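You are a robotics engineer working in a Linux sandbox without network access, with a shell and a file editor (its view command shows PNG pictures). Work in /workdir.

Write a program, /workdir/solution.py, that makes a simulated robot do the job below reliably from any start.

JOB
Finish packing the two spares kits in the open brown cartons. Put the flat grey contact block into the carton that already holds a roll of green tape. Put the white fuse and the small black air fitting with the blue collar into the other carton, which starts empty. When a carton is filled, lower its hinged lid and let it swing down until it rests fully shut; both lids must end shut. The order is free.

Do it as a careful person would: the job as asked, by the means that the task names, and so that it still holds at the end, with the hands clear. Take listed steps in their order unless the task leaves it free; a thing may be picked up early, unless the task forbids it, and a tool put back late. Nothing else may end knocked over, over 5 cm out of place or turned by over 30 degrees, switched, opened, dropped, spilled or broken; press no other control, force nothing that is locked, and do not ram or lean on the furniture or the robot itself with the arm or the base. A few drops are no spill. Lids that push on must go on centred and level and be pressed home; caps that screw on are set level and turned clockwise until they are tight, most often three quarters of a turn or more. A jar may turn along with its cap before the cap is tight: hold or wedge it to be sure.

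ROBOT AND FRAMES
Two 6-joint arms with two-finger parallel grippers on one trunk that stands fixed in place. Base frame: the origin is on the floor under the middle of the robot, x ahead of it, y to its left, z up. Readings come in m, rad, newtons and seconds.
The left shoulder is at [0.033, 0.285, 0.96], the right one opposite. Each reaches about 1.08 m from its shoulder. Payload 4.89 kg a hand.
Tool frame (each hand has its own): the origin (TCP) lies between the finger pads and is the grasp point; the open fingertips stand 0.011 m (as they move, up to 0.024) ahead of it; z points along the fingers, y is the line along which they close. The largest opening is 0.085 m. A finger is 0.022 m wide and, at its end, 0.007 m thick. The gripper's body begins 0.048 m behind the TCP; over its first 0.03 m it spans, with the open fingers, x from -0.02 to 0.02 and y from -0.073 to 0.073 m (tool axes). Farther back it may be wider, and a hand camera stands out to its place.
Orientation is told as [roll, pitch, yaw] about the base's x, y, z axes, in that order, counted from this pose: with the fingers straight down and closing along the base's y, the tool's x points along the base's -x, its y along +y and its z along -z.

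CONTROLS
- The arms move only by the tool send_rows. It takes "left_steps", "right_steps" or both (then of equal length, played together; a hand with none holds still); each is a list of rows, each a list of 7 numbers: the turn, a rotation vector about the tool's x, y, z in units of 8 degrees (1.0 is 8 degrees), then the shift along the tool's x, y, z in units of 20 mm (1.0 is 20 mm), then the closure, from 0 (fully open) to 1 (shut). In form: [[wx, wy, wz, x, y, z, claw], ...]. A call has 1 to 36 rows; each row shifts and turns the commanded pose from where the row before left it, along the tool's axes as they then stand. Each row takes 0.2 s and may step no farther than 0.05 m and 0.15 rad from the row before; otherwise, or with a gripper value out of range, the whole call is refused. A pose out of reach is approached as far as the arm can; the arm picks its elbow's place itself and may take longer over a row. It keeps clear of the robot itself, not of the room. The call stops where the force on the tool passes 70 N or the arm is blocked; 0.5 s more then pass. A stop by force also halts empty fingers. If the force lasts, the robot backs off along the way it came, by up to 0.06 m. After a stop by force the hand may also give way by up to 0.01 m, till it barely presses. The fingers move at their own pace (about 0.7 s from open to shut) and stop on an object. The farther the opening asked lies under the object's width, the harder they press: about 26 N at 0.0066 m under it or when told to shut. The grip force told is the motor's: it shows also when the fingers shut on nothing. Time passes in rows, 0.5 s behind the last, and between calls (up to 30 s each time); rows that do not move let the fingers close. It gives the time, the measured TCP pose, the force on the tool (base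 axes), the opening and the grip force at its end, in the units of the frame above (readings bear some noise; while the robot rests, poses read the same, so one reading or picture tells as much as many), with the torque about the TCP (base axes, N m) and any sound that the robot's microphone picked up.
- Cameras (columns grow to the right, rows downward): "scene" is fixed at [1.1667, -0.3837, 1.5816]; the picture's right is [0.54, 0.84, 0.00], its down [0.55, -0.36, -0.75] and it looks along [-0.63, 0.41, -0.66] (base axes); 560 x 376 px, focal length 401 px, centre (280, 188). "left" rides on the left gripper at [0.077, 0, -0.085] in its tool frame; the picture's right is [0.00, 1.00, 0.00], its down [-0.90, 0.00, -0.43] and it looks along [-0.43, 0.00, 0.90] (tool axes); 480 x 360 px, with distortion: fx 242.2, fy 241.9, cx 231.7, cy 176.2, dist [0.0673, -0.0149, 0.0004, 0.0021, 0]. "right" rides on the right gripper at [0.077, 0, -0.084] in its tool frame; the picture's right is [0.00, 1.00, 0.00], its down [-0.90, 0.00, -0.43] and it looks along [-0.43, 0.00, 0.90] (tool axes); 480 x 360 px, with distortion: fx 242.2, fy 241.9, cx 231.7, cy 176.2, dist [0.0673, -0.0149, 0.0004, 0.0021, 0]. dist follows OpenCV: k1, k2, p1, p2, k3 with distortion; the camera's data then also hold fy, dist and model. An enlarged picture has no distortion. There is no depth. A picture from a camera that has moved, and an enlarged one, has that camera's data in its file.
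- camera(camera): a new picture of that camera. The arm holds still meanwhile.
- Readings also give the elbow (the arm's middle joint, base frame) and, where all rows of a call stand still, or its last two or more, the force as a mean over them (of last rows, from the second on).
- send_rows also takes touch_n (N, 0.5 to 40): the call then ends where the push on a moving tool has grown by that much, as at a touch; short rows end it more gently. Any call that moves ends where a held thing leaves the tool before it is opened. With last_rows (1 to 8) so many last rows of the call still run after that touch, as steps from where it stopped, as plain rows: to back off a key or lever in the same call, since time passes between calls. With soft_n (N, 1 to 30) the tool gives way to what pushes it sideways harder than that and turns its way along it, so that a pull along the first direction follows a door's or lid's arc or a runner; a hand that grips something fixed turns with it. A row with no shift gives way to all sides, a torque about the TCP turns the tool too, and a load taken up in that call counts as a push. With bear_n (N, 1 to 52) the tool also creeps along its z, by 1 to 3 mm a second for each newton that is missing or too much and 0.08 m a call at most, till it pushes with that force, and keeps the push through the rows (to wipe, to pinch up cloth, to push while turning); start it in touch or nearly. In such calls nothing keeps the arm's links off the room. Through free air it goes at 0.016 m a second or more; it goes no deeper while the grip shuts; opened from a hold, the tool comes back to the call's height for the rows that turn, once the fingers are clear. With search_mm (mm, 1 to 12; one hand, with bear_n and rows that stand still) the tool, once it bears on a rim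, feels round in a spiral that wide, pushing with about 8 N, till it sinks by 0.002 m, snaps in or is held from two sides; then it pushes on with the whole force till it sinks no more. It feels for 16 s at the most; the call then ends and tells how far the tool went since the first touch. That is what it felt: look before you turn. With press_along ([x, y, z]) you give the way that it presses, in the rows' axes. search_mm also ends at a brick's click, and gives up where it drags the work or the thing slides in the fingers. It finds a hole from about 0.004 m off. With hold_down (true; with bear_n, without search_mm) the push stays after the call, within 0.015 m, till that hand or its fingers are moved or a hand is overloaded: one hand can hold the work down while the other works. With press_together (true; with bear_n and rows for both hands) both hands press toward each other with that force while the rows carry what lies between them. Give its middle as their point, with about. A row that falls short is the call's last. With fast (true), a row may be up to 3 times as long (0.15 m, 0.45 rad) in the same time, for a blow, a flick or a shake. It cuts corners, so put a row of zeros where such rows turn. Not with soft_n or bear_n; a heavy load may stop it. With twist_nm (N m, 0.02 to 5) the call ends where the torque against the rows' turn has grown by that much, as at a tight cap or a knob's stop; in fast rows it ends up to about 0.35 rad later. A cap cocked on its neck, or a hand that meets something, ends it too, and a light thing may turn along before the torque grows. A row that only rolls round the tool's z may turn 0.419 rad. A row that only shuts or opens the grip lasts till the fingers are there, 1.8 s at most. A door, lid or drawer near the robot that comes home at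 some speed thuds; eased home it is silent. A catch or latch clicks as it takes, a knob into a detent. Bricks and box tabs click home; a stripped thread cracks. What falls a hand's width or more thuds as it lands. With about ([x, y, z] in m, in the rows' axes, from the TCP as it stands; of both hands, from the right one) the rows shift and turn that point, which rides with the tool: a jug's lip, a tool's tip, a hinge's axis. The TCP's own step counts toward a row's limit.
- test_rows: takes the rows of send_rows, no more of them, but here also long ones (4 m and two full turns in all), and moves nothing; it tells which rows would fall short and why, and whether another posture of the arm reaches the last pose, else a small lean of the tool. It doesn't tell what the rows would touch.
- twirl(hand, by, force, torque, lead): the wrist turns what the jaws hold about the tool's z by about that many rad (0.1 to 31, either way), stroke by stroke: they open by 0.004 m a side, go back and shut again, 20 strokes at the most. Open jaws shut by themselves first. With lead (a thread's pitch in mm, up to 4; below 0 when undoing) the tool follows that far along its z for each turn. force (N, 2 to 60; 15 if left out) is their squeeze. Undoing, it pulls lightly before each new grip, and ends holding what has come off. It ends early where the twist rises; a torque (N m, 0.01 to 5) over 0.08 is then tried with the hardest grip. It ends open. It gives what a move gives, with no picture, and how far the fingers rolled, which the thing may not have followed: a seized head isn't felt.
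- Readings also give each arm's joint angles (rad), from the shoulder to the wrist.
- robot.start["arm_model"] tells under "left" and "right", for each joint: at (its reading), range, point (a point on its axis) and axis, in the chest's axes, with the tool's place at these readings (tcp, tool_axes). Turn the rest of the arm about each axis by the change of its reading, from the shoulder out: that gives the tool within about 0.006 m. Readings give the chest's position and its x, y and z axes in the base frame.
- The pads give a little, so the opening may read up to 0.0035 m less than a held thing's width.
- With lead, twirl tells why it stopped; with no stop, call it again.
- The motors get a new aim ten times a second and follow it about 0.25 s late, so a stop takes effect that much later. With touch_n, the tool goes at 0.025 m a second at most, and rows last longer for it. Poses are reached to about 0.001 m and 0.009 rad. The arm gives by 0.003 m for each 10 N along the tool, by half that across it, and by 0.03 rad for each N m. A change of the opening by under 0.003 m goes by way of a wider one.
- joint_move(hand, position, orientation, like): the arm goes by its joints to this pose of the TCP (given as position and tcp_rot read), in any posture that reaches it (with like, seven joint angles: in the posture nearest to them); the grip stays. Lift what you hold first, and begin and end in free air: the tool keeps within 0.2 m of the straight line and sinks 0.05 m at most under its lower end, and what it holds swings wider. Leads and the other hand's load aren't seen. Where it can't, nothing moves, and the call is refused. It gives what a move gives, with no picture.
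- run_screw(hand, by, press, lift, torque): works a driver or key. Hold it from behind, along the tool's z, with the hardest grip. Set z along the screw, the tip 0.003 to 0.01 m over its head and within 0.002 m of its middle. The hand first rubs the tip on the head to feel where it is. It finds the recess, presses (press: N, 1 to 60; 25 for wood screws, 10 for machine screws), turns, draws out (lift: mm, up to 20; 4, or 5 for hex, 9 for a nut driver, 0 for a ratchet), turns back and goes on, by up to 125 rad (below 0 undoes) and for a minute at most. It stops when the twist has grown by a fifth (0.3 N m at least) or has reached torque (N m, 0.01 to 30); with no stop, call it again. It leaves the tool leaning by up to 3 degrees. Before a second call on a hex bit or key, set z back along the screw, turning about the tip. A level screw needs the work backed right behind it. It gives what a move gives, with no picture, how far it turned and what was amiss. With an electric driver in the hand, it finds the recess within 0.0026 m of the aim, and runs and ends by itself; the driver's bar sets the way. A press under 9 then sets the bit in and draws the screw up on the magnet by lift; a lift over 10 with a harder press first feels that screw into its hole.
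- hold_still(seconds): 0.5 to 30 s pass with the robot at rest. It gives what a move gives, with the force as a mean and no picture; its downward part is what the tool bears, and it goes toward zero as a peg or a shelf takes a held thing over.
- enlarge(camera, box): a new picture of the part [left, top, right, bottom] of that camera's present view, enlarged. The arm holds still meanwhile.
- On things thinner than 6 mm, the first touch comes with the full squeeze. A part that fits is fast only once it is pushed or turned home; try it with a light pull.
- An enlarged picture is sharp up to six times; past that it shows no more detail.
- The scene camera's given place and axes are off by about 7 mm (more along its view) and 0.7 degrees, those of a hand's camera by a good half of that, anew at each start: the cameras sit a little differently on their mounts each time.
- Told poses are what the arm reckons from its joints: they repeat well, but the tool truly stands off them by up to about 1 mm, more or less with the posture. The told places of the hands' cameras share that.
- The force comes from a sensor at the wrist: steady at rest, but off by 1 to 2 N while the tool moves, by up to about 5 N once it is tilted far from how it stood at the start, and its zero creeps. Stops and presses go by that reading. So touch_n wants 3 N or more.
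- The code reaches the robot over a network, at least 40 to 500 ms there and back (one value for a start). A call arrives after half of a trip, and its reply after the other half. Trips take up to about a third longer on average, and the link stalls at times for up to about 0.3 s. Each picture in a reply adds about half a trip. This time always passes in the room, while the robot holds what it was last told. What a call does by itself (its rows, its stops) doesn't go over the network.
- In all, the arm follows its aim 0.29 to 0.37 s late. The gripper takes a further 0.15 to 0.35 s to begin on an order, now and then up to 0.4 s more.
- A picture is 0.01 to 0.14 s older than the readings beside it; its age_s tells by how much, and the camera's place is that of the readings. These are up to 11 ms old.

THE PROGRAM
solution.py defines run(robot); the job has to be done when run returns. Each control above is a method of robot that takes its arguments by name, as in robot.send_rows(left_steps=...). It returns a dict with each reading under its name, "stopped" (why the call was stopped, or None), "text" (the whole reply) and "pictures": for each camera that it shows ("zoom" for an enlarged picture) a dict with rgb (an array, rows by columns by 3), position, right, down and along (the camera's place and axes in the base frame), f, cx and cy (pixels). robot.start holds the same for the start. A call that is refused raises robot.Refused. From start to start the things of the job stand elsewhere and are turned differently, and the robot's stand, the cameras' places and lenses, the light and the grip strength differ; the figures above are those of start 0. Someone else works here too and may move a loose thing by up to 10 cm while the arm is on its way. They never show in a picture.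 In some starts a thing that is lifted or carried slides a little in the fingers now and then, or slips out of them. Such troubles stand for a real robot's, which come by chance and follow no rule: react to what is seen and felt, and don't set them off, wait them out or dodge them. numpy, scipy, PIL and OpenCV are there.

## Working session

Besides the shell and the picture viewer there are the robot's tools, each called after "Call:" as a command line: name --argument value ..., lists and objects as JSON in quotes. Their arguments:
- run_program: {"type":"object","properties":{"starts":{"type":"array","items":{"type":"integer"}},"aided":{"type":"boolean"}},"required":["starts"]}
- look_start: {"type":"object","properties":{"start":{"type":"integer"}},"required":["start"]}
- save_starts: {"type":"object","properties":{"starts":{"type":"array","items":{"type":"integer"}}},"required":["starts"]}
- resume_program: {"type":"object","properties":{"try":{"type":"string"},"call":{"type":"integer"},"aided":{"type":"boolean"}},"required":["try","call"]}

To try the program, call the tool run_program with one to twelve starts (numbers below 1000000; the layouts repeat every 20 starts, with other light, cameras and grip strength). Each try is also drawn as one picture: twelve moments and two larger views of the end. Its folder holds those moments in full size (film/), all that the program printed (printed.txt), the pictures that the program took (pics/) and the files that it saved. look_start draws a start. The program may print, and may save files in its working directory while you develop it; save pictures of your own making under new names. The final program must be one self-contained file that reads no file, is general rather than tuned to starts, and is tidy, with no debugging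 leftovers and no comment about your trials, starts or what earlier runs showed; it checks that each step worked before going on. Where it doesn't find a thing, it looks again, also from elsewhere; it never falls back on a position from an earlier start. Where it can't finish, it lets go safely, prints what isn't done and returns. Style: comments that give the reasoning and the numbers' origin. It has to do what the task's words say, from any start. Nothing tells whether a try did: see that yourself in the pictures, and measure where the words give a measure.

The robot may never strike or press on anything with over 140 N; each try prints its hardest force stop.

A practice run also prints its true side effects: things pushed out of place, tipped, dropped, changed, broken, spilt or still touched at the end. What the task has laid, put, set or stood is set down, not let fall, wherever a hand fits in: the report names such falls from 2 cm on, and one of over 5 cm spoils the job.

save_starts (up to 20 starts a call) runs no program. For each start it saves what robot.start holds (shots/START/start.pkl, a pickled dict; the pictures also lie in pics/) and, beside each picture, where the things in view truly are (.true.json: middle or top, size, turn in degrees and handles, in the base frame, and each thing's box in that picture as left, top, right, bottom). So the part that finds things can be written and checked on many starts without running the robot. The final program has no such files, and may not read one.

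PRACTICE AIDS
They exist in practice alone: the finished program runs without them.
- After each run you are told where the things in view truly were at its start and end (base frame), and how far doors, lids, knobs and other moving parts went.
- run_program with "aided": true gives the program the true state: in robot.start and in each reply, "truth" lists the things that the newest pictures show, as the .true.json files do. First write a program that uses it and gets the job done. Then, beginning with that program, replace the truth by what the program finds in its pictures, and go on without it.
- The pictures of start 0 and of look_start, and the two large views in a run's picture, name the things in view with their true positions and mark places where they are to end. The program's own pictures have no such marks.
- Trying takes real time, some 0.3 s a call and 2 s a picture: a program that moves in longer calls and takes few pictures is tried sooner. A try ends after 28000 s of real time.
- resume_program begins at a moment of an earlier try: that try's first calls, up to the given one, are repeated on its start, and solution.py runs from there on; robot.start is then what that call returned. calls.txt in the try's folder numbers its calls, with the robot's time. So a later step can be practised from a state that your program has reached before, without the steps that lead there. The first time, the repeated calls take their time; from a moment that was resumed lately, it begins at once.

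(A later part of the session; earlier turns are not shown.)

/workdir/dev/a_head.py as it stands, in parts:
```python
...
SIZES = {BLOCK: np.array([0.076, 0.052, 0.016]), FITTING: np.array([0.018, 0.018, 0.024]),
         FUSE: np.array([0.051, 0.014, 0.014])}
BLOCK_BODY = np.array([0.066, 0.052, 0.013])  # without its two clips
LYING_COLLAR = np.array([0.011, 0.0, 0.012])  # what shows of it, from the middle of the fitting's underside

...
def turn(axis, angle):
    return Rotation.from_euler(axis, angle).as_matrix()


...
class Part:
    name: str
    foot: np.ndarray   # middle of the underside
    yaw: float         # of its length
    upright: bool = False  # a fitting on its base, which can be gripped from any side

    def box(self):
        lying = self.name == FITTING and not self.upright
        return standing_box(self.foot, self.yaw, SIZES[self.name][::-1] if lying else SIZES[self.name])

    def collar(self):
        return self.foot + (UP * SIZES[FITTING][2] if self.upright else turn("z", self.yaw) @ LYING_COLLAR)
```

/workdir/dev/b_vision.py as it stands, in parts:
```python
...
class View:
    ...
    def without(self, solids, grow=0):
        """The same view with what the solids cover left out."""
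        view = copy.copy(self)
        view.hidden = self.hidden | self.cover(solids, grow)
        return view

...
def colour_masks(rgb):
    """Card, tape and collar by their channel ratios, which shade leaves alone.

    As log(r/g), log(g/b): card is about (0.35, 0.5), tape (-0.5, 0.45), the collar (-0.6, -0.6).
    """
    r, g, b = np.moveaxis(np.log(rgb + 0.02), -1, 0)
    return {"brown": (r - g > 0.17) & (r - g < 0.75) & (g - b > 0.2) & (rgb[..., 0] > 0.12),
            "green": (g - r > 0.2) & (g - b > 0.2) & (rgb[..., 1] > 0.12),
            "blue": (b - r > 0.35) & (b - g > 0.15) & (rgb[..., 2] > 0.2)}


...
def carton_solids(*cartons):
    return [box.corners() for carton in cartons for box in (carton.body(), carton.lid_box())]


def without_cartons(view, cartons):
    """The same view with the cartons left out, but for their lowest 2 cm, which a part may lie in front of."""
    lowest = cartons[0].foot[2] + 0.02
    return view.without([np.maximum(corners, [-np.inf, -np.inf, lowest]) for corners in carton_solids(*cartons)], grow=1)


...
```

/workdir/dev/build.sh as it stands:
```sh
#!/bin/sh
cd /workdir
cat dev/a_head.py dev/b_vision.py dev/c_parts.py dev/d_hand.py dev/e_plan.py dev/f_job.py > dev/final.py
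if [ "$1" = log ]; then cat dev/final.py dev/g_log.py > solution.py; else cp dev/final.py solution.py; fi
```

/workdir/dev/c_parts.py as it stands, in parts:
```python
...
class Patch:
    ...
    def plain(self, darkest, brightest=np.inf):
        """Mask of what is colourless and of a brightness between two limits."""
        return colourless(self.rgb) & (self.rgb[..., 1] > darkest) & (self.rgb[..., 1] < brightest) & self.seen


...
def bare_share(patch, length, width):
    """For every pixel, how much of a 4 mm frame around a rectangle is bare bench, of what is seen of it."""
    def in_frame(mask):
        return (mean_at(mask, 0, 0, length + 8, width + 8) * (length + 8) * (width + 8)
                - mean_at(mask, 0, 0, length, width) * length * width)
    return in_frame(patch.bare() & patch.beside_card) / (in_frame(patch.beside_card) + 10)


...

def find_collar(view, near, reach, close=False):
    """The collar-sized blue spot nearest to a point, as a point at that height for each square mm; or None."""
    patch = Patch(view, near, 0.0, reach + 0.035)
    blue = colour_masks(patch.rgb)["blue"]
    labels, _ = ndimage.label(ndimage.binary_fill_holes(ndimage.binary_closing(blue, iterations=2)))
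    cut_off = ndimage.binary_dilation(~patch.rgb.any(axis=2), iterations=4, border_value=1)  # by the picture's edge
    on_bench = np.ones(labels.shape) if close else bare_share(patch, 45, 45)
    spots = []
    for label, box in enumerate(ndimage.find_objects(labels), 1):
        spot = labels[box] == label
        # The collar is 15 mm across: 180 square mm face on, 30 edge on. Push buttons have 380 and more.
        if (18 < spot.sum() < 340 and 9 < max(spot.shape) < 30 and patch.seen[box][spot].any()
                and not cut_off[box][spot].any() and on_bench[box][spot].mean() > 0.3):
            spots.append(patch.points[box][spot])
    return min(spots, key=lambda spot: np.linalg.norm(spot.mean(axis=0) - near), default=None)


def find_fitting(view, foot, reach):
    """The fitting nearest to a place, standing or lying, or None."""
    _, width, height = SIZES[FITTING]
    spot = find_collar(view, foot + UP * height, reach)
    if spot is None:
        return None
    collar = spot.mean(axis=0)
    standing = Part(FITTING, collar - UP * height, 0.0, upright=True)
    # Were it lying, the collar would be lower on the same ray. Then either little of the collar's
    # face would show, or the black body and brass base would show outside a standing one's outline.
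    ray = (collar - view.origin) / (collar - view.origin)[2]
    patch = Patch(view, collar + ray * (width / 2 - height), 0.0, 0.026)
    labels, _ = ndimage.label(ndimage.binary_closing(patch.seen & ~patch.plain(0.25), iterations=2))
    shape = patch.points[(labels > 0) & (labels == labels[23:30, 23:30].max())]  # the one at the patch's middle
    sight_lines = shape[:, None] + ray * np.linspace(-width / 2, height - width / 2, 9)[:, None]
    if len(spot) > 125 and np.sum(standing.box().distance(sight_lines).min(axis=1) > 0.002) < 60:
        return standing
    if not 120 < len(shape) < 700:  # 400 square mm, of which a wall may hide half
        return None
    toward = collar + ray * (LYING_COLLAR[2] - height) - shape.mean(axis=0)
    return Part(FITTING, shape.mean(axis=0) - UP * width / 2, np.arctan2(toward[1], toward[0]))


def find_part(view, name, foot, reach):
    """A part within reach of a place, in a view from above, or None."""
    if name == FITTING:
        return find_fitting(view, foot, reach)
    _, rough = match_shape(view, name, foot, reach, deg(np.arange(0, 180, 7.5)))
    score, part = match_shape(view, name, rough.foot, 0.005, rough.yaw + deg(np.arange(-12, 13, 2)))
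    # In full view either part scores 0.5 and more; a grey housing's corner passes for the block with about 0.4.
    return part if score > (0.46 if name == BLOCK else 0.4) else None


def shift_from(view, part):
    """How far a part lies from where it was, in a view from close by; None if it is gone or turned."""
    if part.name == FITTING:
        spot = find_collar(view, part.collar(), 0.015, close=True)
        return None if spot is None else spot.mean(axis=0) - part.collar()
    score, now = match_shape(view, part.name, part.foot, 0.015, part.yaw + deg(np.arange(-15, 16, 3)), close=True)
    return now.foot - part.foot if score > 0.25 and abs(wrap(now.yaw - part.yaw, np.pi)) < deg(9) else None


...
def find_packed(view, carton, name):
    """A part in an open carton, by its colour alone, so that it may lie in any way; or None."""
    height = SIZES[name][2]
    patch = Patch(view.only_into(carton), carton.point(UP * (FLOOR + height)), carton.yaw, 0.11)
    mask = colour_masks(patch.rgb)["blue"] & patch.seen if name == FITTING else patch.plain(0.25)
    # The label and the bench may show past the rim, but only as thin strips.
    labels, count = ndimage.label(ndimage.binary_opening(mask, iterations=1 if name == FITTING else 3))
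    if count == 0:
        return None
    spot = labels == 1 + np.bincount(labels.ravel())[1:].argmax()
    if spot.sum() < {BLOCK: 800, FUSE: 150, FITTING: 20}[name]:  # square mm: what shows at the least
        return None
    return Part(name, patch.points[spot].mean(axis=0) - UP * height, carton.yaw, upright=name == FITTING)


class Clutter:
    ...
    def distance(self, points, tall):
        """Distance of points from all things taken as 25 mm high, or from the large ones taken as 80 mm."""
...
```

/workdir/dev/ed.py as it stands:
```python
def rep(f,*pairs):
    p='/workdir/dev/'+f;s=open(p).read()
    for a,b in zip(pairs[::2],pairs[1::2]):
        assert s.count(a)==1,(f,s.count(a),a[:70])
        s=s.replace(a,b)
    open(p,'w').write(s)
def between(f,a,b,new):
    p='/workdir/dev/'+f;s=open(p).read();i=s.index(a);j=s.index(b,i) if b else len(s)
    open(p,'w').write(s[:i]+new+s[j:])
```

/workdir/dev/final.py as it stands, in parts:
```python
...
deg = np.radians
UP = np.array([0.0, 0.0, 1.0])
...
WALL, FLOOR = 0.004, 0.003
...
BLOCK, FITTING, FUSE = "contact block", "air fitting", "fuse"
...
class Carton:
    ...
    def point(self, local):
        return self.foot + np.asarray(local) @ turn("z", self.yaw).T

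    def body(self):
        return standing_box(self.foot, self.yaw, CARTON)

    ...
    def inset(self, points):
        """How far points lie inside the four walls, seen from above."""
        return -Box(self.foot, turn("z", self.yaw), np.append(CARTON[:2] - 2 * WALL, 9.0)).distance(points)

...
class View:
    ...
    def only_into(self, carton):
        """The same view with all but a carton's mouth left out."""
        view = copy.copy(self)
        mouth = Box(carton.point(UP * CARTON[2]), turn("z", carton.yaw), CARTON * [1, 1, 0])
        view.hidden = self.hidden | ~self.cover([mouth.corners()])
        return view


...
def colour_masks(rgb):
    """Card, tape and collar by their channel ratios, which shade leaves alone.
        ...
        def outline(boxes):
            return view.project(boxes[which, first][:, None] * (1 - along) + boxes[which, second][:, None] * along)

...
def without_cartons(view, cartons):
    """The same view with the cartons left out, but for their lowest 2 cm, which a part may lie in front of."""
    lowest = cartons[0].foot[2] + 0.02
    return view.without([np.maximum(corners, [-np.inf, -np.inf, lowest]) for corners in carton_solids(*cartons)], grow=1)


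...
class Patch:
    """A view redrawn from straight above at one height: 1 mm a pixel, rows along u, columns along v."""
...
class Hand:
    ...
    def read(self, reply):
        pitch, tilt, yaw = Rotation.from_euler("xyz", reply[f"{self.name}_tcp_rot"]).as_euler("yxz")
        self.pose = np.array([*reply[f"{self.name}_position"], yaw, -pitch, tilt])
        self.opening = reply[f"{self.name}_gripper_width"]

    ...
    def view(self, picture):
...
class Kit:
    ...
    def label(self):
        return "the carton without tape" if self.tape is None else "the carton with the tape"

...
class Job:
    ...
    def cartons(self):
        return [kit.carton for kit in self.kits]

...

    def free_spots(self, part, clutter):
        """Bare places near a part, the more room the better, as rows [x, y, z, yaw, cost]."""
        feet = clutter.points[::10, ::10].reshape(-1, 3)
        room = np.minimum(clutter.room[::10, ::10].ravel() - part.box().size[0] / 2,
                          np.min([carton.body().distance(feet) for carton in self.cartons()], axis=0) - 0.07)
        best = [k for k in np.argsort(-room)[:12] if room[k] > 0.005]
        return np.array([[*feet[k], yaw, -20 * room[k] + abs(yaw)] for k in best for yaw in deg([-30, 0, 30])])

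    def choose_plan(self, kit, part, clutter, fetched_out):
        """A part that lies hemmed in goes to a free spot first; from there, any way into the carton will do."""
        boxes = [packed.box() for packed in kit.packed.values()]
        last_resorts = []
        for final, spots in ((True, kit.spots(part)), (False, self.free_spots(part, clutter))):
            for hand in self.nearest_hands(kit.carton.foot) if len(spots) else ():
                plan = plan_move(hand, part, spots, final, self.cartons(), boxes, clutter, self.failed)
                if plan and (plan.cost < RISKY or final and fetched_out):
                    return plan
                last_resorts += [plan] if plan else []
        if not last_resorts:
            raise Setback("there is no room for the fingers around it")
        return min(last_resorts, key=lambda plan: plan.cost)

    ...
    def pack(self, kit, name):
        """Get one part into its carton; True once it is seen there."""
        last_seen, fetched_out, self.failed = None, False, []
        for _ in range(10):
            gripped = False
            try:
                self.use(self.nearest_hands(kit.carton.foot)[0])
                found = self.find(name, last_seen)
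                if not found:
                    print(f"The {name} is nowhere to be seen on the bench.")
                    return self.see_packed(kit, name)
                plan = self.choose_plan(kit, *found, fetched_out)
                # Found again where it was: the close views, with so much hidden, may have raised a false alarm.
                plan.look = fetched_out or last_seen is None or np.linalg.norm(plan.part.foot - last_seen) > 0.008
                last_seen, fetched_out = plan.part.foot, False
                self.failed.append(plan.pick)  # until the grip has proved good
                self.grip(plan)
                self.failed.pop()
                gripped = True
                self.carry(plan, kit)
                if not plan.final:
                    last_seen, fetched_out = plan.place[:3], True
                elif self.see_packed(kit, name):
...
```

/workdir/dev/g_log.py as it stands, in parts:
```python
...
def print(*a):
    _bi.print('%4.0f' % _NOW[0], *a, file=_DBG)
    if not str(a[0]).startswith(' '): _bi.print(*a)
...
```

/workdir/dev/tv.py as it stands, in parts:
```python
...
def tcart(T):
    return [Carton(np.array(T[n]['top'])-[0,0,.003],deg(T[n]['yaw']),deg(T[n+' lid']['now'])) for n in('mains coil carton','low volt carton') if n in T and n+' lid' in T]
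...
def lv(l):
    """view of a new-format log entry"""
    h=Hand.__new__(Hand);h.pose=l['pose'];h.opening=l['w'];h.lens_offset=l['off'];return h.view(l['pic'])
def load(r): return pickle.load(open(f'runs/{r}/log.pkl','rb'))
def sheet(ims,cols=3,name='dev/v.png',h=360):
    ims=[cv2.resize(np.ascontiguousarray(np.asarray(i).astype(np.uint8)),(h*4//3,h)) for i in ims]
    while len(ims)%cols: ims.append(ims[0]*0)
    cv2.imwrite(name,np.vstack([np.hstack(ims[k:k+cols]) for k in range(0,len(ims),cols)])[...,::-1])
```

View /workdir/runs/019_start211/film.png

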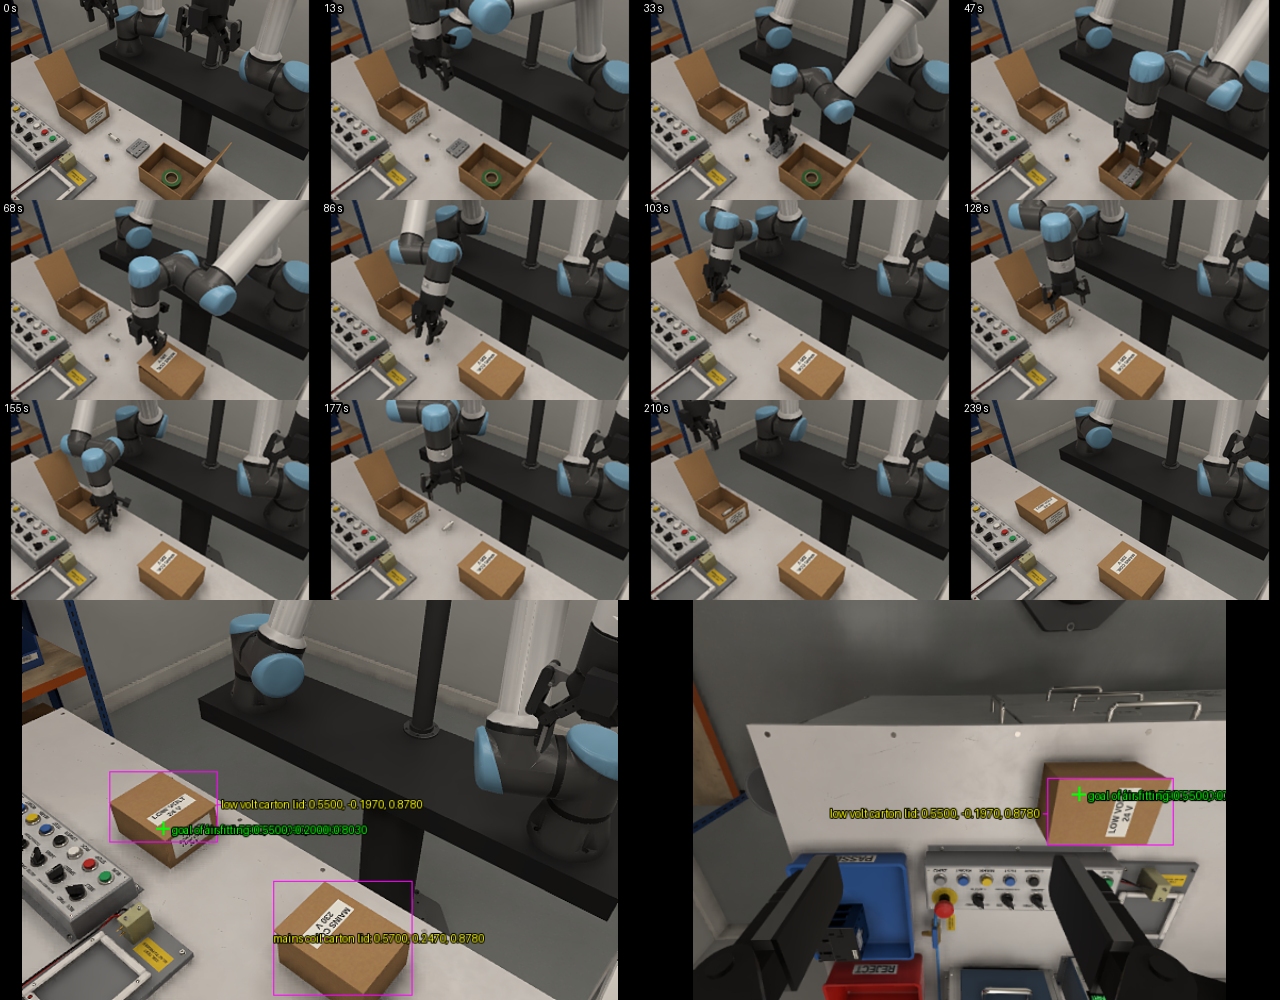

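```bash
cd /workdir; cp solution.py dev/good_019.py; ls runs/019_start211 runs/019_start211/pics | head -70; cat runs/019_start211/printed.txt
```

```text
runs/019_start211:
calls.txt
film
film.png
pics
printed.txt
solution.py

runs/019_start211/pics:
000_left.json
000_left.png
000_right.json
000_right.png
000_scene.json
000_scene.png
003_right.json
003_right.png
004_zoom.json
004_zoom.png
008_left.json
008_left.png
009_zoom.json
009_zoom.png
012_zoom.json
012_zoom.png
014_zoom.json
014_zoom.png
018_left.json
018_left.png
024_left.json
024_left.png
028_left.json
028_left.png
036_left.json
036_left.png
037_zoom.json
037_zoom.png
039_left.json
039_left.png
050_left.json
050_left.png
054_zoom.json
054_zoom.png
056_zoom.json
056_zoom.png
060_right.json
060_right.png
066_right.json
066_right.png
072_right.json
072_right.png
073_zoom.json
073_zoom.png
076_zoom.json
076_zoom.png
078_zoom.json
078_zoom.png
082_right.json
082_right.png
086_zoom.json
086_zoom.png
088_zoom.json
088_zoom.png
092_right.json
092_right.png
098_right.json
098_right.png
108_zoom.json
108_zoom.png
111_right.json
The air fitting: it slipped out of the fingers.
The fuse: it no longer lies where it did.
Both kits are packed and shut.
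```

```bash
cd /workdir; cat > dev/t18.py <<'EOF'
exec(open('dev/tv.py').read())
def brass(rgb):
    r,g,b=np.moveaxis(np.log(rgb+.02),-1,0)
    return (g-b>0.18)&((g-b)-2.2*(r-g)>0.1)&(r-g>-0.1)&(rgb[...,1]>0.12)
out=[]
for r in sorted(glob.glob('runs/*/log.pkl')):
    try: L=load(r.split('/')[1])
    except Exception as e: continue
    for k,l in enumerate(L):
        if 'pose' not in l or l['pic'].get('dist') is not None or not l.get('truth'): continue
        cs=[c for c in tcart(l['truth']) if np.linalg.norm((c.foot-l['pose'][:3])[:2])<.12 and abs(c.yaw)>1 and c.lid>1]
        if not cs or l.get('tag'): continue
        c=cs[0];v=lv(l)
        p=Patch(v.only_into(c),c.point(UP*(FLOOR+.024)),c.yaw,.11)
        m=ndimage.binary_opening(brass(p.rgb)&p.seen,iterations=1)
        lab,n=ndimage.label(m);a=np.bincount(lab.ravel())[1:].max() if n else 0
        t=l['truth'].get(FITTING);inside=t is not None and c.inset(np.array(t['centre']))>0
        bl=ndimage.binary_opening(colour_masks(p.rgb)['blue']&p.seen).sum()
        out.append((r.split('/')[1],k,bool(inside),int(a),int(bl),t and t['tilt']))
print(len(out))
print('empty',sorted([(o[3],o[0],o[1]) for o in out if not o[2]])[-12:])
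print('inside',sorted([(o[4],o[3],o[5]) for o in out if o[2]])[:20])
print('inside brass',np.percentile([o[3] for o in out if o[2]],[0,10,50,90,100]))
EOF
timeout 500 python dev/t18.py
```

```text
190
empty [(0, '018_start145', 3), (0, '018_start145', 31), (0, '018_start145', 64), (0, '018_start145', 70), (0, '018_start145', 77), (0, '018_start148', 1), (0, '018_start148', 48), (0, '018_start148', 55), (0, '018_start153', 1), (0, '018_start153', 27), (0, '018_start153', 123), (0, '018_start153', 156)]
inside [(21, 91, 98), (25, 99, 98), (27, 92, 98), (27, 99, 98), (28, 0, 97), (28, 27, 98), (28, 47, 97), (28, 132, 98), (29, 87, 98), (29, 93, 97), (29, 95, 97), (30, 13, 97), (32, 86, 98), (32, 93, 98), (32, 119, 98), (35, 21, 97), (35, 40, 97), (36, 75, 97), (36, 77, 98), (37, 70, 98)]
inside brass [  0.    0.    8.   96.5 132. ]
```

```bash
cd /workdir; cat dev/ed.py; cat > /tmp/e1.py <<'EOF'
exec(open('dev/ed.py').read())
rep('dev/b_vision.py',
'''    """Card, tape and collar by their channel ratios, which shade leaves alone.

    As log(r/g), log(g/b): card is about (0.35, 0.5), tape (-0.5, 0.45), the collar (-0.6, -0.6).
    """''',
'''    """Card, tape and the fitting's two ends by their channel ratios, which shade leaves alone.

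    As log(r/g), log(g/b): card is about (0.35, 0.5), tape (-0.5, 0.45), the blue collar
    (-0.6, -0.6) and the brass base (0.1, 0.45).
    """''',
'''            "blue": (b - r > 0.35)''',
'''            "brass": (r - g > -0.1) & (g - b > 0.18) & (g - b > 2.2 * (r - g) + 0.1) & (rgb[..., 1] > 0.12),
            "blue": (b - r > 0.35)''',
'''    lowest = cartons[0].foot[2] + 0.02
    return view.without([np.maximum(corners, [-np.inf, -np.inf, lowest]) for corners in carton_solids(*cartons)], grow=1)''',
'''    lowest = [-np.inf, -np.inf, cartons[0].foot[2] + 0.02]
    return view.without([np.maximum(corners, lowest) for corners in carton_solids(*cartons)], grow=1)''')
EOF
python /tmp/e1.py; cat dev/t4.py dev/t7.py dev/t7.sh
```

```text
def rep(f,*pairs):
    p='/workdir/dev/'+f;s=open(p).read()
    for a,b in zip(pairs[::2],pairs[1::2]):
        assert s.count(a)==1,(f,s.count(a),a[:70])
        s=s.replace(a,b)
    open(p,'w').write(s)
def between(f,a,b,new):
    p='/workdir/dev/'+f;s=open(p).read();i=s.index(a);j=s.index(b,i) if b else len(s)
    open(p,'w').write(s[:i]+new+s[j:])
exec(open('dev/tv.py').read())
import os
runs=sorted(os.path.basename(os.path.dirname(f)) for f in glob.glob('runs/*/log.pkl') if os.path.basename(os.path.dirname(f))>='009')
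D=[]
for r in runs:
    for k,l in enumerate(load(r)):
        if l.get('tag')=='find' and l['name'] in l['truth']:
            l['id']=f'{r[1:3]}_{r[9:]}#{k}';l['C']=tcart(l['truth']);D.append(l)
pickle.dump(D,open('/tmp/finds.pkl','wb'));print(len(D))
exec(open('dev/tv.py').read())
D=pickle.load(open('/tmp/finds.pkl','rb'));R={n:[] for n in SIZES};_ms=match_shape;SC=[0]
def match_shape(*a,**k):
    r=_ms(*a,**k);SC.append(r[0]);return r
want=sys.argv[2].split(',');out=[]
for i,l in list(enumerate(D))[int(sys.argv[1])::2]:
    n=l['name']
    if not any(w in n for w in want): continue
    rng=np.random.default_rng(i);C=[replace(c,foot=c.foot+[*rng.normal(0,.002,2),0]) for c in l['C']]
    t=tpart(l['truth'],n);t.foot[2]=.8;v0=lv(l)
    v=without_cartons(v0,C) if 'without_cartons' in globals() else v0.without(carton_solids(*C),2)
    pts=t.foot+UP*.007+np.linspace(-.45,.45,5)[:,None]*turn('z',t.yaw)[:,0]*t.box().size[0];px=v.project(pts)
    hid=v0.without(carton_solids(*l['C'])).hidden
    inview=bool((px>8).all() and (px<np.array(v.shape[::-1])-8).all() and np.abs(t.foot-l['foot'])[:2].max()<l['reach']-.01 and not hid[px[:,1].astype(int),px[:,0].astype(int)].any())
    p=find_part(v,n,l['foot'],l['reach']);e=None if p is None else np.linalg.norm((p.foot-t.foot)[:2])*1e3
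    wall=min([c.body().distance(pts).min() for c in l['C']]+[1])
    out.append((i,l['id'],n,l['reach'],inview,e,SC[-1],wall))
pickle.dump(out,open(f'/tmp/o{sys.argv[1]}.pkl','wb'))
#!/bin/sh
cd /workdir; export OMP_NUM_THREADS=1 OPENBLAS_NUM_THREADS=1
python3 dev/t7.py 0 $1 & python3 dev/t7.py 1 $1; wait
python3 - <<'F'
import pickle,numpy as np
O=sorted(pickle.load(open('/tmp/o0.pkl','rb'))+pickle.load(open('/tmp/o1.pkl','rb')))
for n in {o[2] for o in O}:
    S=[o for o in O if o[2]==n]
    ok=[o for o in S if o[5] is not None and o[5]<7]
    print(n,len(S),'ok',len(ok),'score',np.percentile([o[6] for o in ok],[0,5,25,50]).round(2),'err',np.percentile([o[5] for o in ok],[50,95]).round(1),'near wall',np.percentile([o[6] for o in ok if o[7]<.015] or [0],[0,25,50,100]).round(2))
    print(' missed',' '.join('%s(%d,w%d)'%(o[1],o[6]*100,o[7]*1e3) for o in S if o[4] and o[5] is None))
    print(' false',' '.join('%s(%d,e%d)'%(o[1],o[6]*100,o[5]) for o in S if o[5] is not None and o[5]>=7))
    print(' top false scores',np.sort([o[6] for o in S if not o[4] and o[5] is None])[-8:].round(2))
FTraceback (most recent call last):
  File "/tmp/e1.py", line 2, in <module>
    rep('dev/b_vision.py',
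    ~~~^^^^^^^^^^^^^^^^^^^
    '''    """Card, tape and collar by their channel ratios, which shade leaves alone.
    ^^^^^^^^^^^^^^^^^^^^^^^^^^^^^^^^^^^^^^^^^^^^^^^^^^^^^^^^^^^^^^^^^^^^^^^^^^^^^^^^^^
    ...<13 lines>...
    '''    lowest = [-np.inf, -np.inf, cartons[0].foot[2] + 0.02]
    ^^^^^^^^^^^^^^^^^^^^^^^^^^^^^^^^^^^^^^^^^^^^^^^^^^^^^^^^^^^^^
        return view.without([np.maximum(corners, lowest) for corners in carton_solids(*cartons)], grow=1)''')
        ^^^^^^^^^^^^^^^^^^^^^^^^^^^^^^^^^^^^^^^^^^^^^^^^^^^^^^^^^^^^^^^^^^^^^^^^^^^^^^^^^^^^^^^^^^^^^^^^^^^^^
  File "<string>", line 2, in rep
FileNotFoundError: [Errno 2] No such file or directory: '/workdir/dev/dev/b_vision.py'
```

```bash
cd /workdir; sed -i "s#rep('dev/#rep('#" /tmp/e1.py; python /tmp/e1.py; cat > /tmp/e2.py <<'EOF'
exec(open('dev/ed.py').read())
rep('a_head.py',
'''LYING_COLLAR = np.array([0.011, 0.0, 0.012])  # what shows of it, from the middle of the fitting's underside''',
'''LYING_END = np.array([0.011, 0.0, 0.012])     # what shows of a lying fitting's end, from under its middle''',
'''    upright: bool = False  # a fitting on its base, which can be gripped from any side
''',
'''    upright: bool = False  # a fitting that stands on an end can be gripped from any side
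    colour: str = "blue"   # of the fitting's end that is on top, or that the yaw points to
''',
'''    def collar(self):
        return self.foot + (UP * SIZES[FITTING][2] if self.upright else turn("z", self.yaw) @ LYING_COLLAR)''',
'''    def end(self):
        return self.foot + (UP * SIZES[FITTING][2] if self.upright else turn("z", self.yaw) @ LYING_END)''')
between('c_parts.py','def find_collar','def find_part','''def find_end(view, colour, near, reach, close=False):
    """The fitting's blue or brass end nearest to a point, as a point at that height for each square mm; or None."""
    patch = Patch(view, near, 0.0, reach + 0.035)
    mask = colour_masks(patch.rgb)[colour]
    labels, _ = ndimage.label(ndimage.binary_fill_holes(ndimage.binary_closing(mask, iterations=2)))
    cut_off = ndimage.binary_dilation(~patch.rgb.any(axis=2), iterations=4, border_value=1)  # by the picture's edge
    on_bench = np.ones(labels.shape) if close else bare_share(patch, 45, 45)
    spots = []
    for label, box in enumerate(ndimage.find_objects(labels), 1):
        spot = labels[box] == label
        # The collar has 180 square mm face on and 30 edge on, the base 280. Push buttons have 380 and more.
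        if (18 < spot.sum() < 340 and 9 < max(spot.shape) < 30 and patch.seen[box][spot].any()
                and not cut_off[box][spot].any() and on_bench[box][spot].mean() > 0.3):
            spots.append(patch.points[box][spot])
    return min(spots, key=lambda spot: np.linalg.norm(spot.mean(axis=0) - near), default=None)


def find_fitting(view, colour, foot, reach):
    """The fitting nearest to a place, standing or lying, by its end of that colour; or None."""
    _, width, height = SIZES[FITTING]
    spot = find_end(view, colour, foot + UP * height, reach)
    if spot is None:
        return None
    end = spot.mean(axis=0)
    standing = Part(FITTING, end - UP * height, 0.0, upright=True, colour=colour)
    # Were it lying, the end would be lower on the same ray. Then either little of its face
    # would show, or the rest of the fitting would show outside a standing one's outline.
    ray = (end - view.origin) / (end - view.origin)[2]
    patch = Patch(view, end + ray * (width / 2 - height), 0.0, 0.026)
    labels, _ = ndimage.label(ndimage.binary_closing(patch.seen & ~patch.plain(0.25), iterations=2))
    shape = patch.points[(labels > 0) & (labels == labels[23:30, 23:30].max())]  # the one at the patch's middle
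    sight_lines = shape[:, None] + ray * np.linspace(-width / 2, height - width / 2, 9)[:, None]
    if len(spot) > 125 and np.sum(standing.box().distance(sight_lines).min(axis=1) > 0.002) < 60:
        return standing
    if not 120 < len(shape) < 700:  # 400 square mm, of which a wall may hide half
        return None
    toward = end + ray * (LYING_END[2] - height) - shape.mean(axis=0)
    return Part(FITTING, shape.mean(axis=0) - UP * width / 2, np.arctan2(toward[1], toward[0]), colour=colour)


''')
rep('c_parts.py',
'''        return find_fitting(view, foot, reach)''',
'''        return find_fitting(view, "blue", foot, reach) or find_fitting(view, "brass", foot, reach)''',
'''        spot = find_collar(view, part.collar(), 0.015, close=True)
        return None if spot is None else spot.mean(axis=0) - part.collar()''',
'''        spot = find_end(view, part.colour, part.end(), 0.015, close=True)
        return None if spot is None else spot.mean(axis=0) - part.end()''',
'''    mask = colour_masks(patch.rgb)["blue"] & patch.seen if name == FITTING else patch.plain(0.25)
''',
'''    colours = colour_masks(patch.rgb)
    mask = (colours["blue"] | colours["brass"]) & patch.seen if name == FITTING else patch.plain(0.25)
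''')
EOF
python /tmp/e2.py; dev/build.sh; python dev/t4.py
cat > dev/t19.py <<'EOF'
exec(open('dev/tv.py').read())
D=pickle.load(open('/tmp/finds.pkl','rb'));out=[]
for i,l in list(enumerate(D))[int(sys.argv[1])::2]:
    if not l['C']: continue
    v=without_cartons(lv(l),l['C'])
    p=find_fitting(v,'brass',l['foot'],l['reach'])
    t=l['truth'].get(FITTING)
    if p:
        e=t and np.linalg.norm((p.foot-t['centre'])[:2])*1e3
        out.append((i,l['id'],l['name'][:4],l['reach'],e,p.upright,t and t['tilt'],p.foot))
pickle.dump(out,open(f'/tmp/b{sys.argv[1]}.pkl','wb'))
EOF
export OMP_NUM_THREADS=1 OPENBLAS_NUM_THREADS=1; python dev/t19.py 0 & python dev/t19.py 1; wait
python - <<'EOF'
import pickle,numpy as np
O=sorted(pickle.load(open('/tmp/b0.pkl','rb'))+pickle.load(open('/tmp/b1.pkl','rb')),key=lambda o:o[0])
print(len(O))
near=[o for o in O if o[4] is not None and o[4]<30]
print('near',len(near))
for lo,hi in((-1,30),(60,120),(150,190)):
    S=[o for o in near if lo<o[6]<hi];print(lo,len(S),'upright',sum(o[5] for o in S),np.percentile([o[4] for o in S] or [0],[50,90,100]).round(1))
far=[o for o in O if o not in near] if 0 else [o for o in O if o[4] is None or o[4]>=30]
print(len(far))
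for o in far[:40]:print(o[0],o[1],o[2],o[3],o[4] and round(o[4]),o[5],o[7].round(3))
EOF
```

```text
922
144
near 143
-1 53 upright 0 [2.  4.3 9.3]
60 78 upright 0 [1.6 4.2 7.9]
150 12 upright 12 [1.8 3.4 3.6]
1
615 17_128#156 fuse 0.11 672 False [0.547 0.466 0.8  ]
```

```bash
cd /workdir; cat > /tmp/v1.py <<'EOF'
exec(open('dev/tv.py').read())
D=pickle.load(open('/tmp/finds.pkl','rb'));l=D[615];v=lv(l)
p=Patch(v,np.array([.547,.466,.81]),0,.05)
m=colour_masks(p.rgb)['brass']
up=[d for d in D if d['truth'].get(FITTING,{}).get('tilt',0)>150 and d['name']==FITTING and d['reach']<.15][0]
q=Patch(lv(up),np.array(up['truth'][FITTING]['centre']),0,.05)
f=lambda p:np.clip(p.rgb*200,0,255)
g=lambda p:np.dstack([colour_masks(p.rgb)['brass']*255]*3)
sheet([l['pic']['rgb'],f(p),g(p),up['pic']['rgb'],f(q),g(q)],h=300)
EOF
python /tmp/v1.py
```

```text
(no output)
```

View /workdir/dev/v.png

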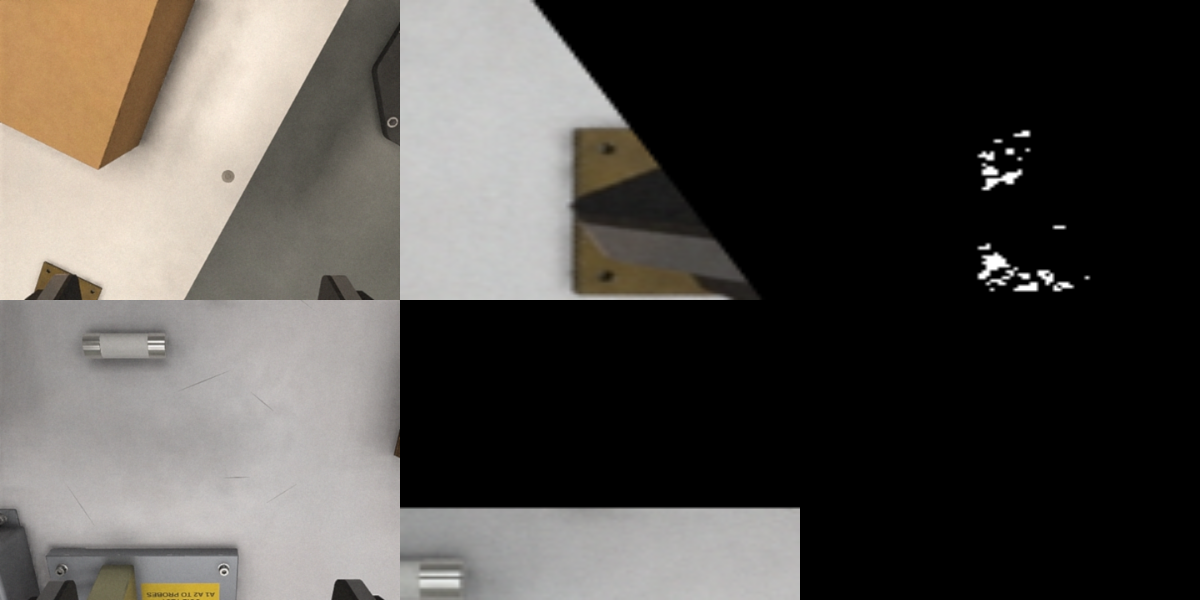

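```bash
cd /workdir; cat > /tmp/e3.py <<'EOF'
exec(open('dev/ed.py').read())
rep('a_head.py',
'''LYING_END = np.array([0.011, 0.0, 0.012])     # what shows of a lying fitting's end, from under its middle''',
'''LYING_COLLAR = np.array([0.011, 0.0, 0.012])  # what shows of it, from the middle of the fitting's underside''',
'''    colour: str = "blue"   # of the fitting's end that is on top, or that the yaw points to
''',
'''    colour: str = "blue"   # of the end that a fitting is known by: its collar, or its base if that is on top
''',
'@ LYING_END)','@ LYING_COLLAR)')
rep('c_parts.py',
'''    if len(spot) > 125 and np.sum(standing.box().distance(sight_lines).min(axis=1) > 0.002) < 60:
        return standing
''',
'''    stands = len(spot) > 125 and np.sum(standing.box().distance(sight_lines).min(axis=1) > 0.002) < 60
    if colour == "brass":  # a glimpse of some larger brass thing must not pass, so nothing near may be hidden
        return standing if stands and patch.seen[11:-11, 11:-11].all() else None
    if stands:
        return standing
''',
'LYING_END[2]','LYING_COLLAR[2]',
'np.arctan2(toward[1], toward[0]), colour=colour)','np.arctan2(toward[1], toward[0]))')
EOF
python /tmp/e3.py; dev/build.sh
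export OMP_NUM_THREADS=1 OPENBLAS_NUM_THREADS=1; python dev/t19.py 0 & python dev/t19.py 1; wait
python - <<'EOF'
import pickle,numpy as np
O=sorted(pickle.load(open('/tmp/b0.pkl','rb'))+pickle.load(open('/tmp/b1.pkl','rb')),key=lambda o:o[0])
for o in O:print(o[0],o[1],o[2],o[3],o[4] and round(o[4],1),o[5],o[6])
EOF
dev/t7.sh fitting; cat dev/show.sh; dev/show.sh runs/018_start153 | grep -n -v carton | sed -n 1,90p | cut -c1-170
```

```text
689 18_145#33 air  0.19 0.9 True 180
691 18_145#35 air  0.19 1.6 True 180
692 18_145#36 air  0.19 0.1 True 180
693 18_145#37 air  0.19 3.2 True 180
696 18_145#40 air  0.19 0.9 True 180
697 18_145#41 air  0.19 3.6 True 180
704 18_145#48 air  0.19 1.5 True 180
705 18_145#49 air  0.19 2.3 True 180
708 18_145#52 air  0.19 3.4 True 180
712 18_145#56 air  0.19 2.3 True 180
719 18_145#65 fuse 0.19 1.1 True 180
722 18_145#72 fuse 0.11 2.0 True 180
air fitting 306 ok 190 score [0. 0. 0. 0.] err [1.3 3.1] near wall [0. 0. 0. 0.]
 missed 18_145#50(0,w120) 18_153#36(0,w21) 18_153#46(0,w21) 18_153#56(0,w21) 18_153#66(0,w21) 18_153#76(0,w21) 18_153#86(0,w21) 18_153#96(0,w21) 18_153#106(0,w21) 18_153#116(0,w21)
 false 
 top false scores [0 0 0 0 0 0 0 0]
#!/bin/sh
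sed -e 's/array//g; s/np.float64//g; s/[][(),]//g; s/  */ /g' /workdir/runs/$1/dbg.txt | grep -E "${2:-.}" | cut -c1-140sed: can't read /workdir/runs/runs/018_start153/dbg.txt: No such file or directory
```

```bash
cd /workdir; dev/show.sh 018_start153 | sed -n 25,75p; cat > /tmp/v2.py <<'EOF'
exec(open('dev/tv.py').read())
B=load('018_start153');A=load('018_start145')
sheet([B[k]['pic']['rgb'] for k in (35,36,37,38,39)]+[A[50]['pic']['rgb']],h=300)
EOF
python /tmp/v2.py
```

```text
 86 #14 find conta 0.11 657.4 69. 799.7 1 False err 0.4 0. -0.3 0 0 sc 75.0
 86 plan left 52 76 0.5 10. 0.2 10. 718.7 250.4 845. 0.2s
 93 #15 shift 0. 0. true -0.4 -0. sc 68.0
 99 touch -0.1 w 76.5
 100 #16 shift -0.9 -0. true -0.4 -0. sc 66.0
 107 #17 carton 720.1 249.7 799.4 360.3 108.6 0.89
 114 touch 0.3 w 51.8
 119 TRUE conta 0.72 0.25 0.83 -90.0 0
 119 #18 carton 720.1 249.7 799.7 360.2 109.8 0.99
 122 #20 carton 719.9 249.5 800.4 360.3 109.5 0.99
 142 touch -1.4 w 60.5
 145 #21 carton 720. 249.7 801. 360.2 -1.6 0.93
 152 #22 find air f 0.19 791.3 30.8 799.6 0 True err 1.3 0.8 -0.4 -90 0 sc 0
 154 #23 find air f 0.11 791.4 30. 799.6 0 True err 1.4 -0. -0.4 -90 0 sc 0
 154 plan right 18 42 0. 20. -0.1 20. 720.3 -198.9 830.3 1.9s
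 162 #24 shift 0. -0.4 true -1.4 0. sc 0
 168 touch 0.5 w 41.9
 169 #25 shift -0.4 -0.2 true -1.4 0.4 sc 0
 175 side 1
 176 TEXT heard: thud
 176 DROP air fitting 12
 176 The air fitting: test drop.
 179 TRUE air f 0.783 -0.182 0.808 -72.0 98
 179 #26 carton 698.2 -199.3 800.2 181.5 110.2 1.0
 183 #28 find air f 0.11 None err None sc 0
 185 #29 find air f 0.19 None err None sc 0
 187 #30 find air f 0.19 None err None sc 0
 189 #31 find air f 0.19 None err None sc 0
 192 #32 find air f 0.19 None err None sc 0
 196 #33 find air f 0.19 None err None sc 0
 198 #34 find air f 0.19 None err None sc 0
 201 #35 find air f 0.19 782.5 -182.2 800.1 -140 False err -0.5 -0.2 4.1 -68 98 sc 0
 203 #36 find air f 0.11 None err None sc 0
 207 #37 find air f 0.11 781.9 -183.1 800.1 -137 False err -1.1 -1.1 4.1 -65 98 sc 0
 207 plan right None 3.6s
 207 plan left None 3.8s
 207 The air fitting: there is no room for the fingers around it.
 219 #38 find air f 0.11 None err None sc 0
 221 #39 find air f 0.19 None err None sc 0
 222 #40 find air f 0.19 None err None sc 0
 224 #41 find air f 0.19 None err None sc 0
 226 #42 find air f 0.19 None err None sc 0
 229 #43 find air f 0.19 None err None sc 0
 232 #44 find air f 0.19 None err None sc 0
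 234 #45 find air f 0.19 782.9 -182.2 800.1 -141 False err -0.1 -0.2 4.1 -69 98 sc 0
 236 #46 find air f 0.11 None err None sc 0
 239 #47 find air f 0.11 782. -183. 800.1 -139 False err -1. -1. 4.1 -67 98 sc 0
 239 plan right None 3.8s
 239 plan left None 3.4s
 239 The air fitting: there is no room for the fingers around it.
 251 #48 find air f 0.11 None err None sc 0
```

View /workdir/dev/v.png

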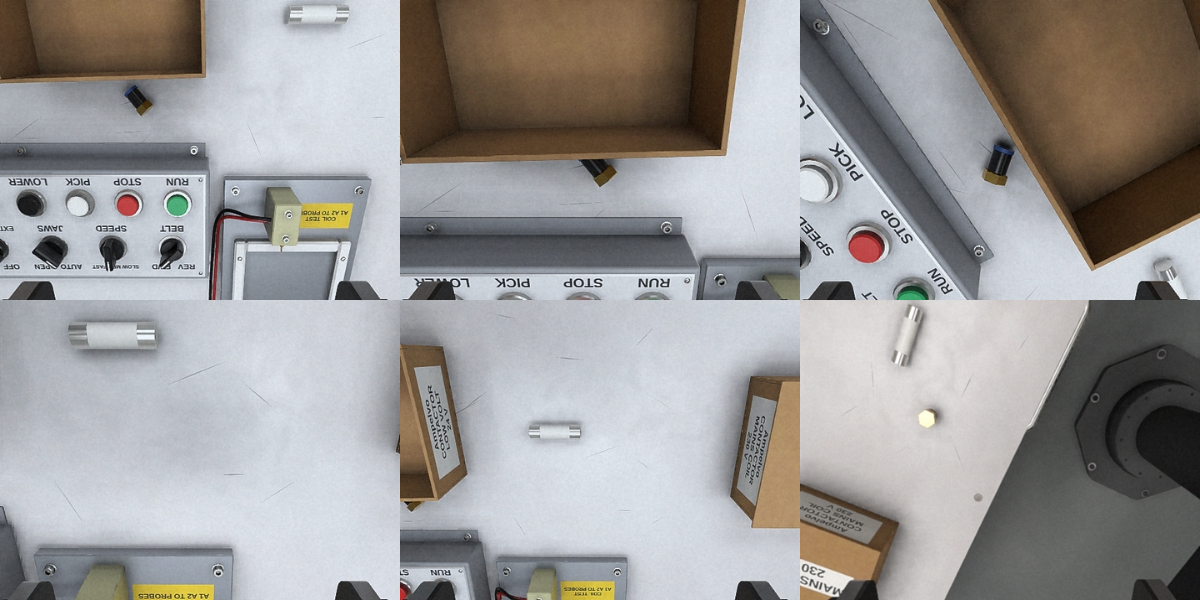

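```bash
cd /workdir; cat > /tmp/e4.py <<'EOF'
exec(open('dev/ed.py').read())
between('f_job.py','    def free_spots','        boxes = [packed.box()','''    def free_spots(self, part, clutters):
        """Bare places in the latest look that shows any, the more room the better, as rows [x, y, z, yaw, cost]."""
        for clutter in reversed(clutters):
            feet = clutter.points[::10, ::10].reshape(-1, 3)
            room = np.minimum(clutter.room[::10, ::10].ravel() - part.box().size[0] / 2,
                              np.min([carton.body().distance(feet) for carton in self.cartons()], axis=0) - 0.07)
            best = [k for k in np.argsort(-room)[:12] if room[k] > 0.005]
            if best:
                return np.array([[*feet[k], yaw, -20 * room[k] + abs(yaw)] for k in best for yaw in deg([-30, 0, 30])])
        return []

    def choose_plan(self, kit, part, clutters, fetched_out):
        """A part that lies hemmed in goes to a free spot first; from there, any way into the carton will do."""
''')
rep('f_job.py',
'self.free_spots(part, clutter))','self.free_spots(part, clutters))',
'boxes, clutter, self.failed)','boxes, clutters[-1], self.failed)',
'''        last_seen, fetched_out, self.failed = None, False, []
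''','''        last_seen, fetched_out, clutters, self.failed = None, False, [], []
''',
'''                plan = self.choose_plan(kit, *found, fetched_out)
''','''                part, clutter = found
                clutters.append(clutter)
                plan = self.choose_plan(kit, part, clutters, fetched_out)
''',
'np.linalg.norm(plan.part.foot - last_seen) > 0.008','np.linalg.norm(part.foot - last_seen) > 0.008',
'last_seen, fetched_out = plan.part.foot, False','last_seen, fetched_out = part.foot, False')
EOF
python /tmp/e4.py; dev/build.sh log; cat dev/h_drop.py >> solution.py; awk 'length>120{print FILENAME": "FNR": "length}' dev/final.py; python -c "import ast;ast.parse(open('solution.py').read())"
```

```text
(no output)
```

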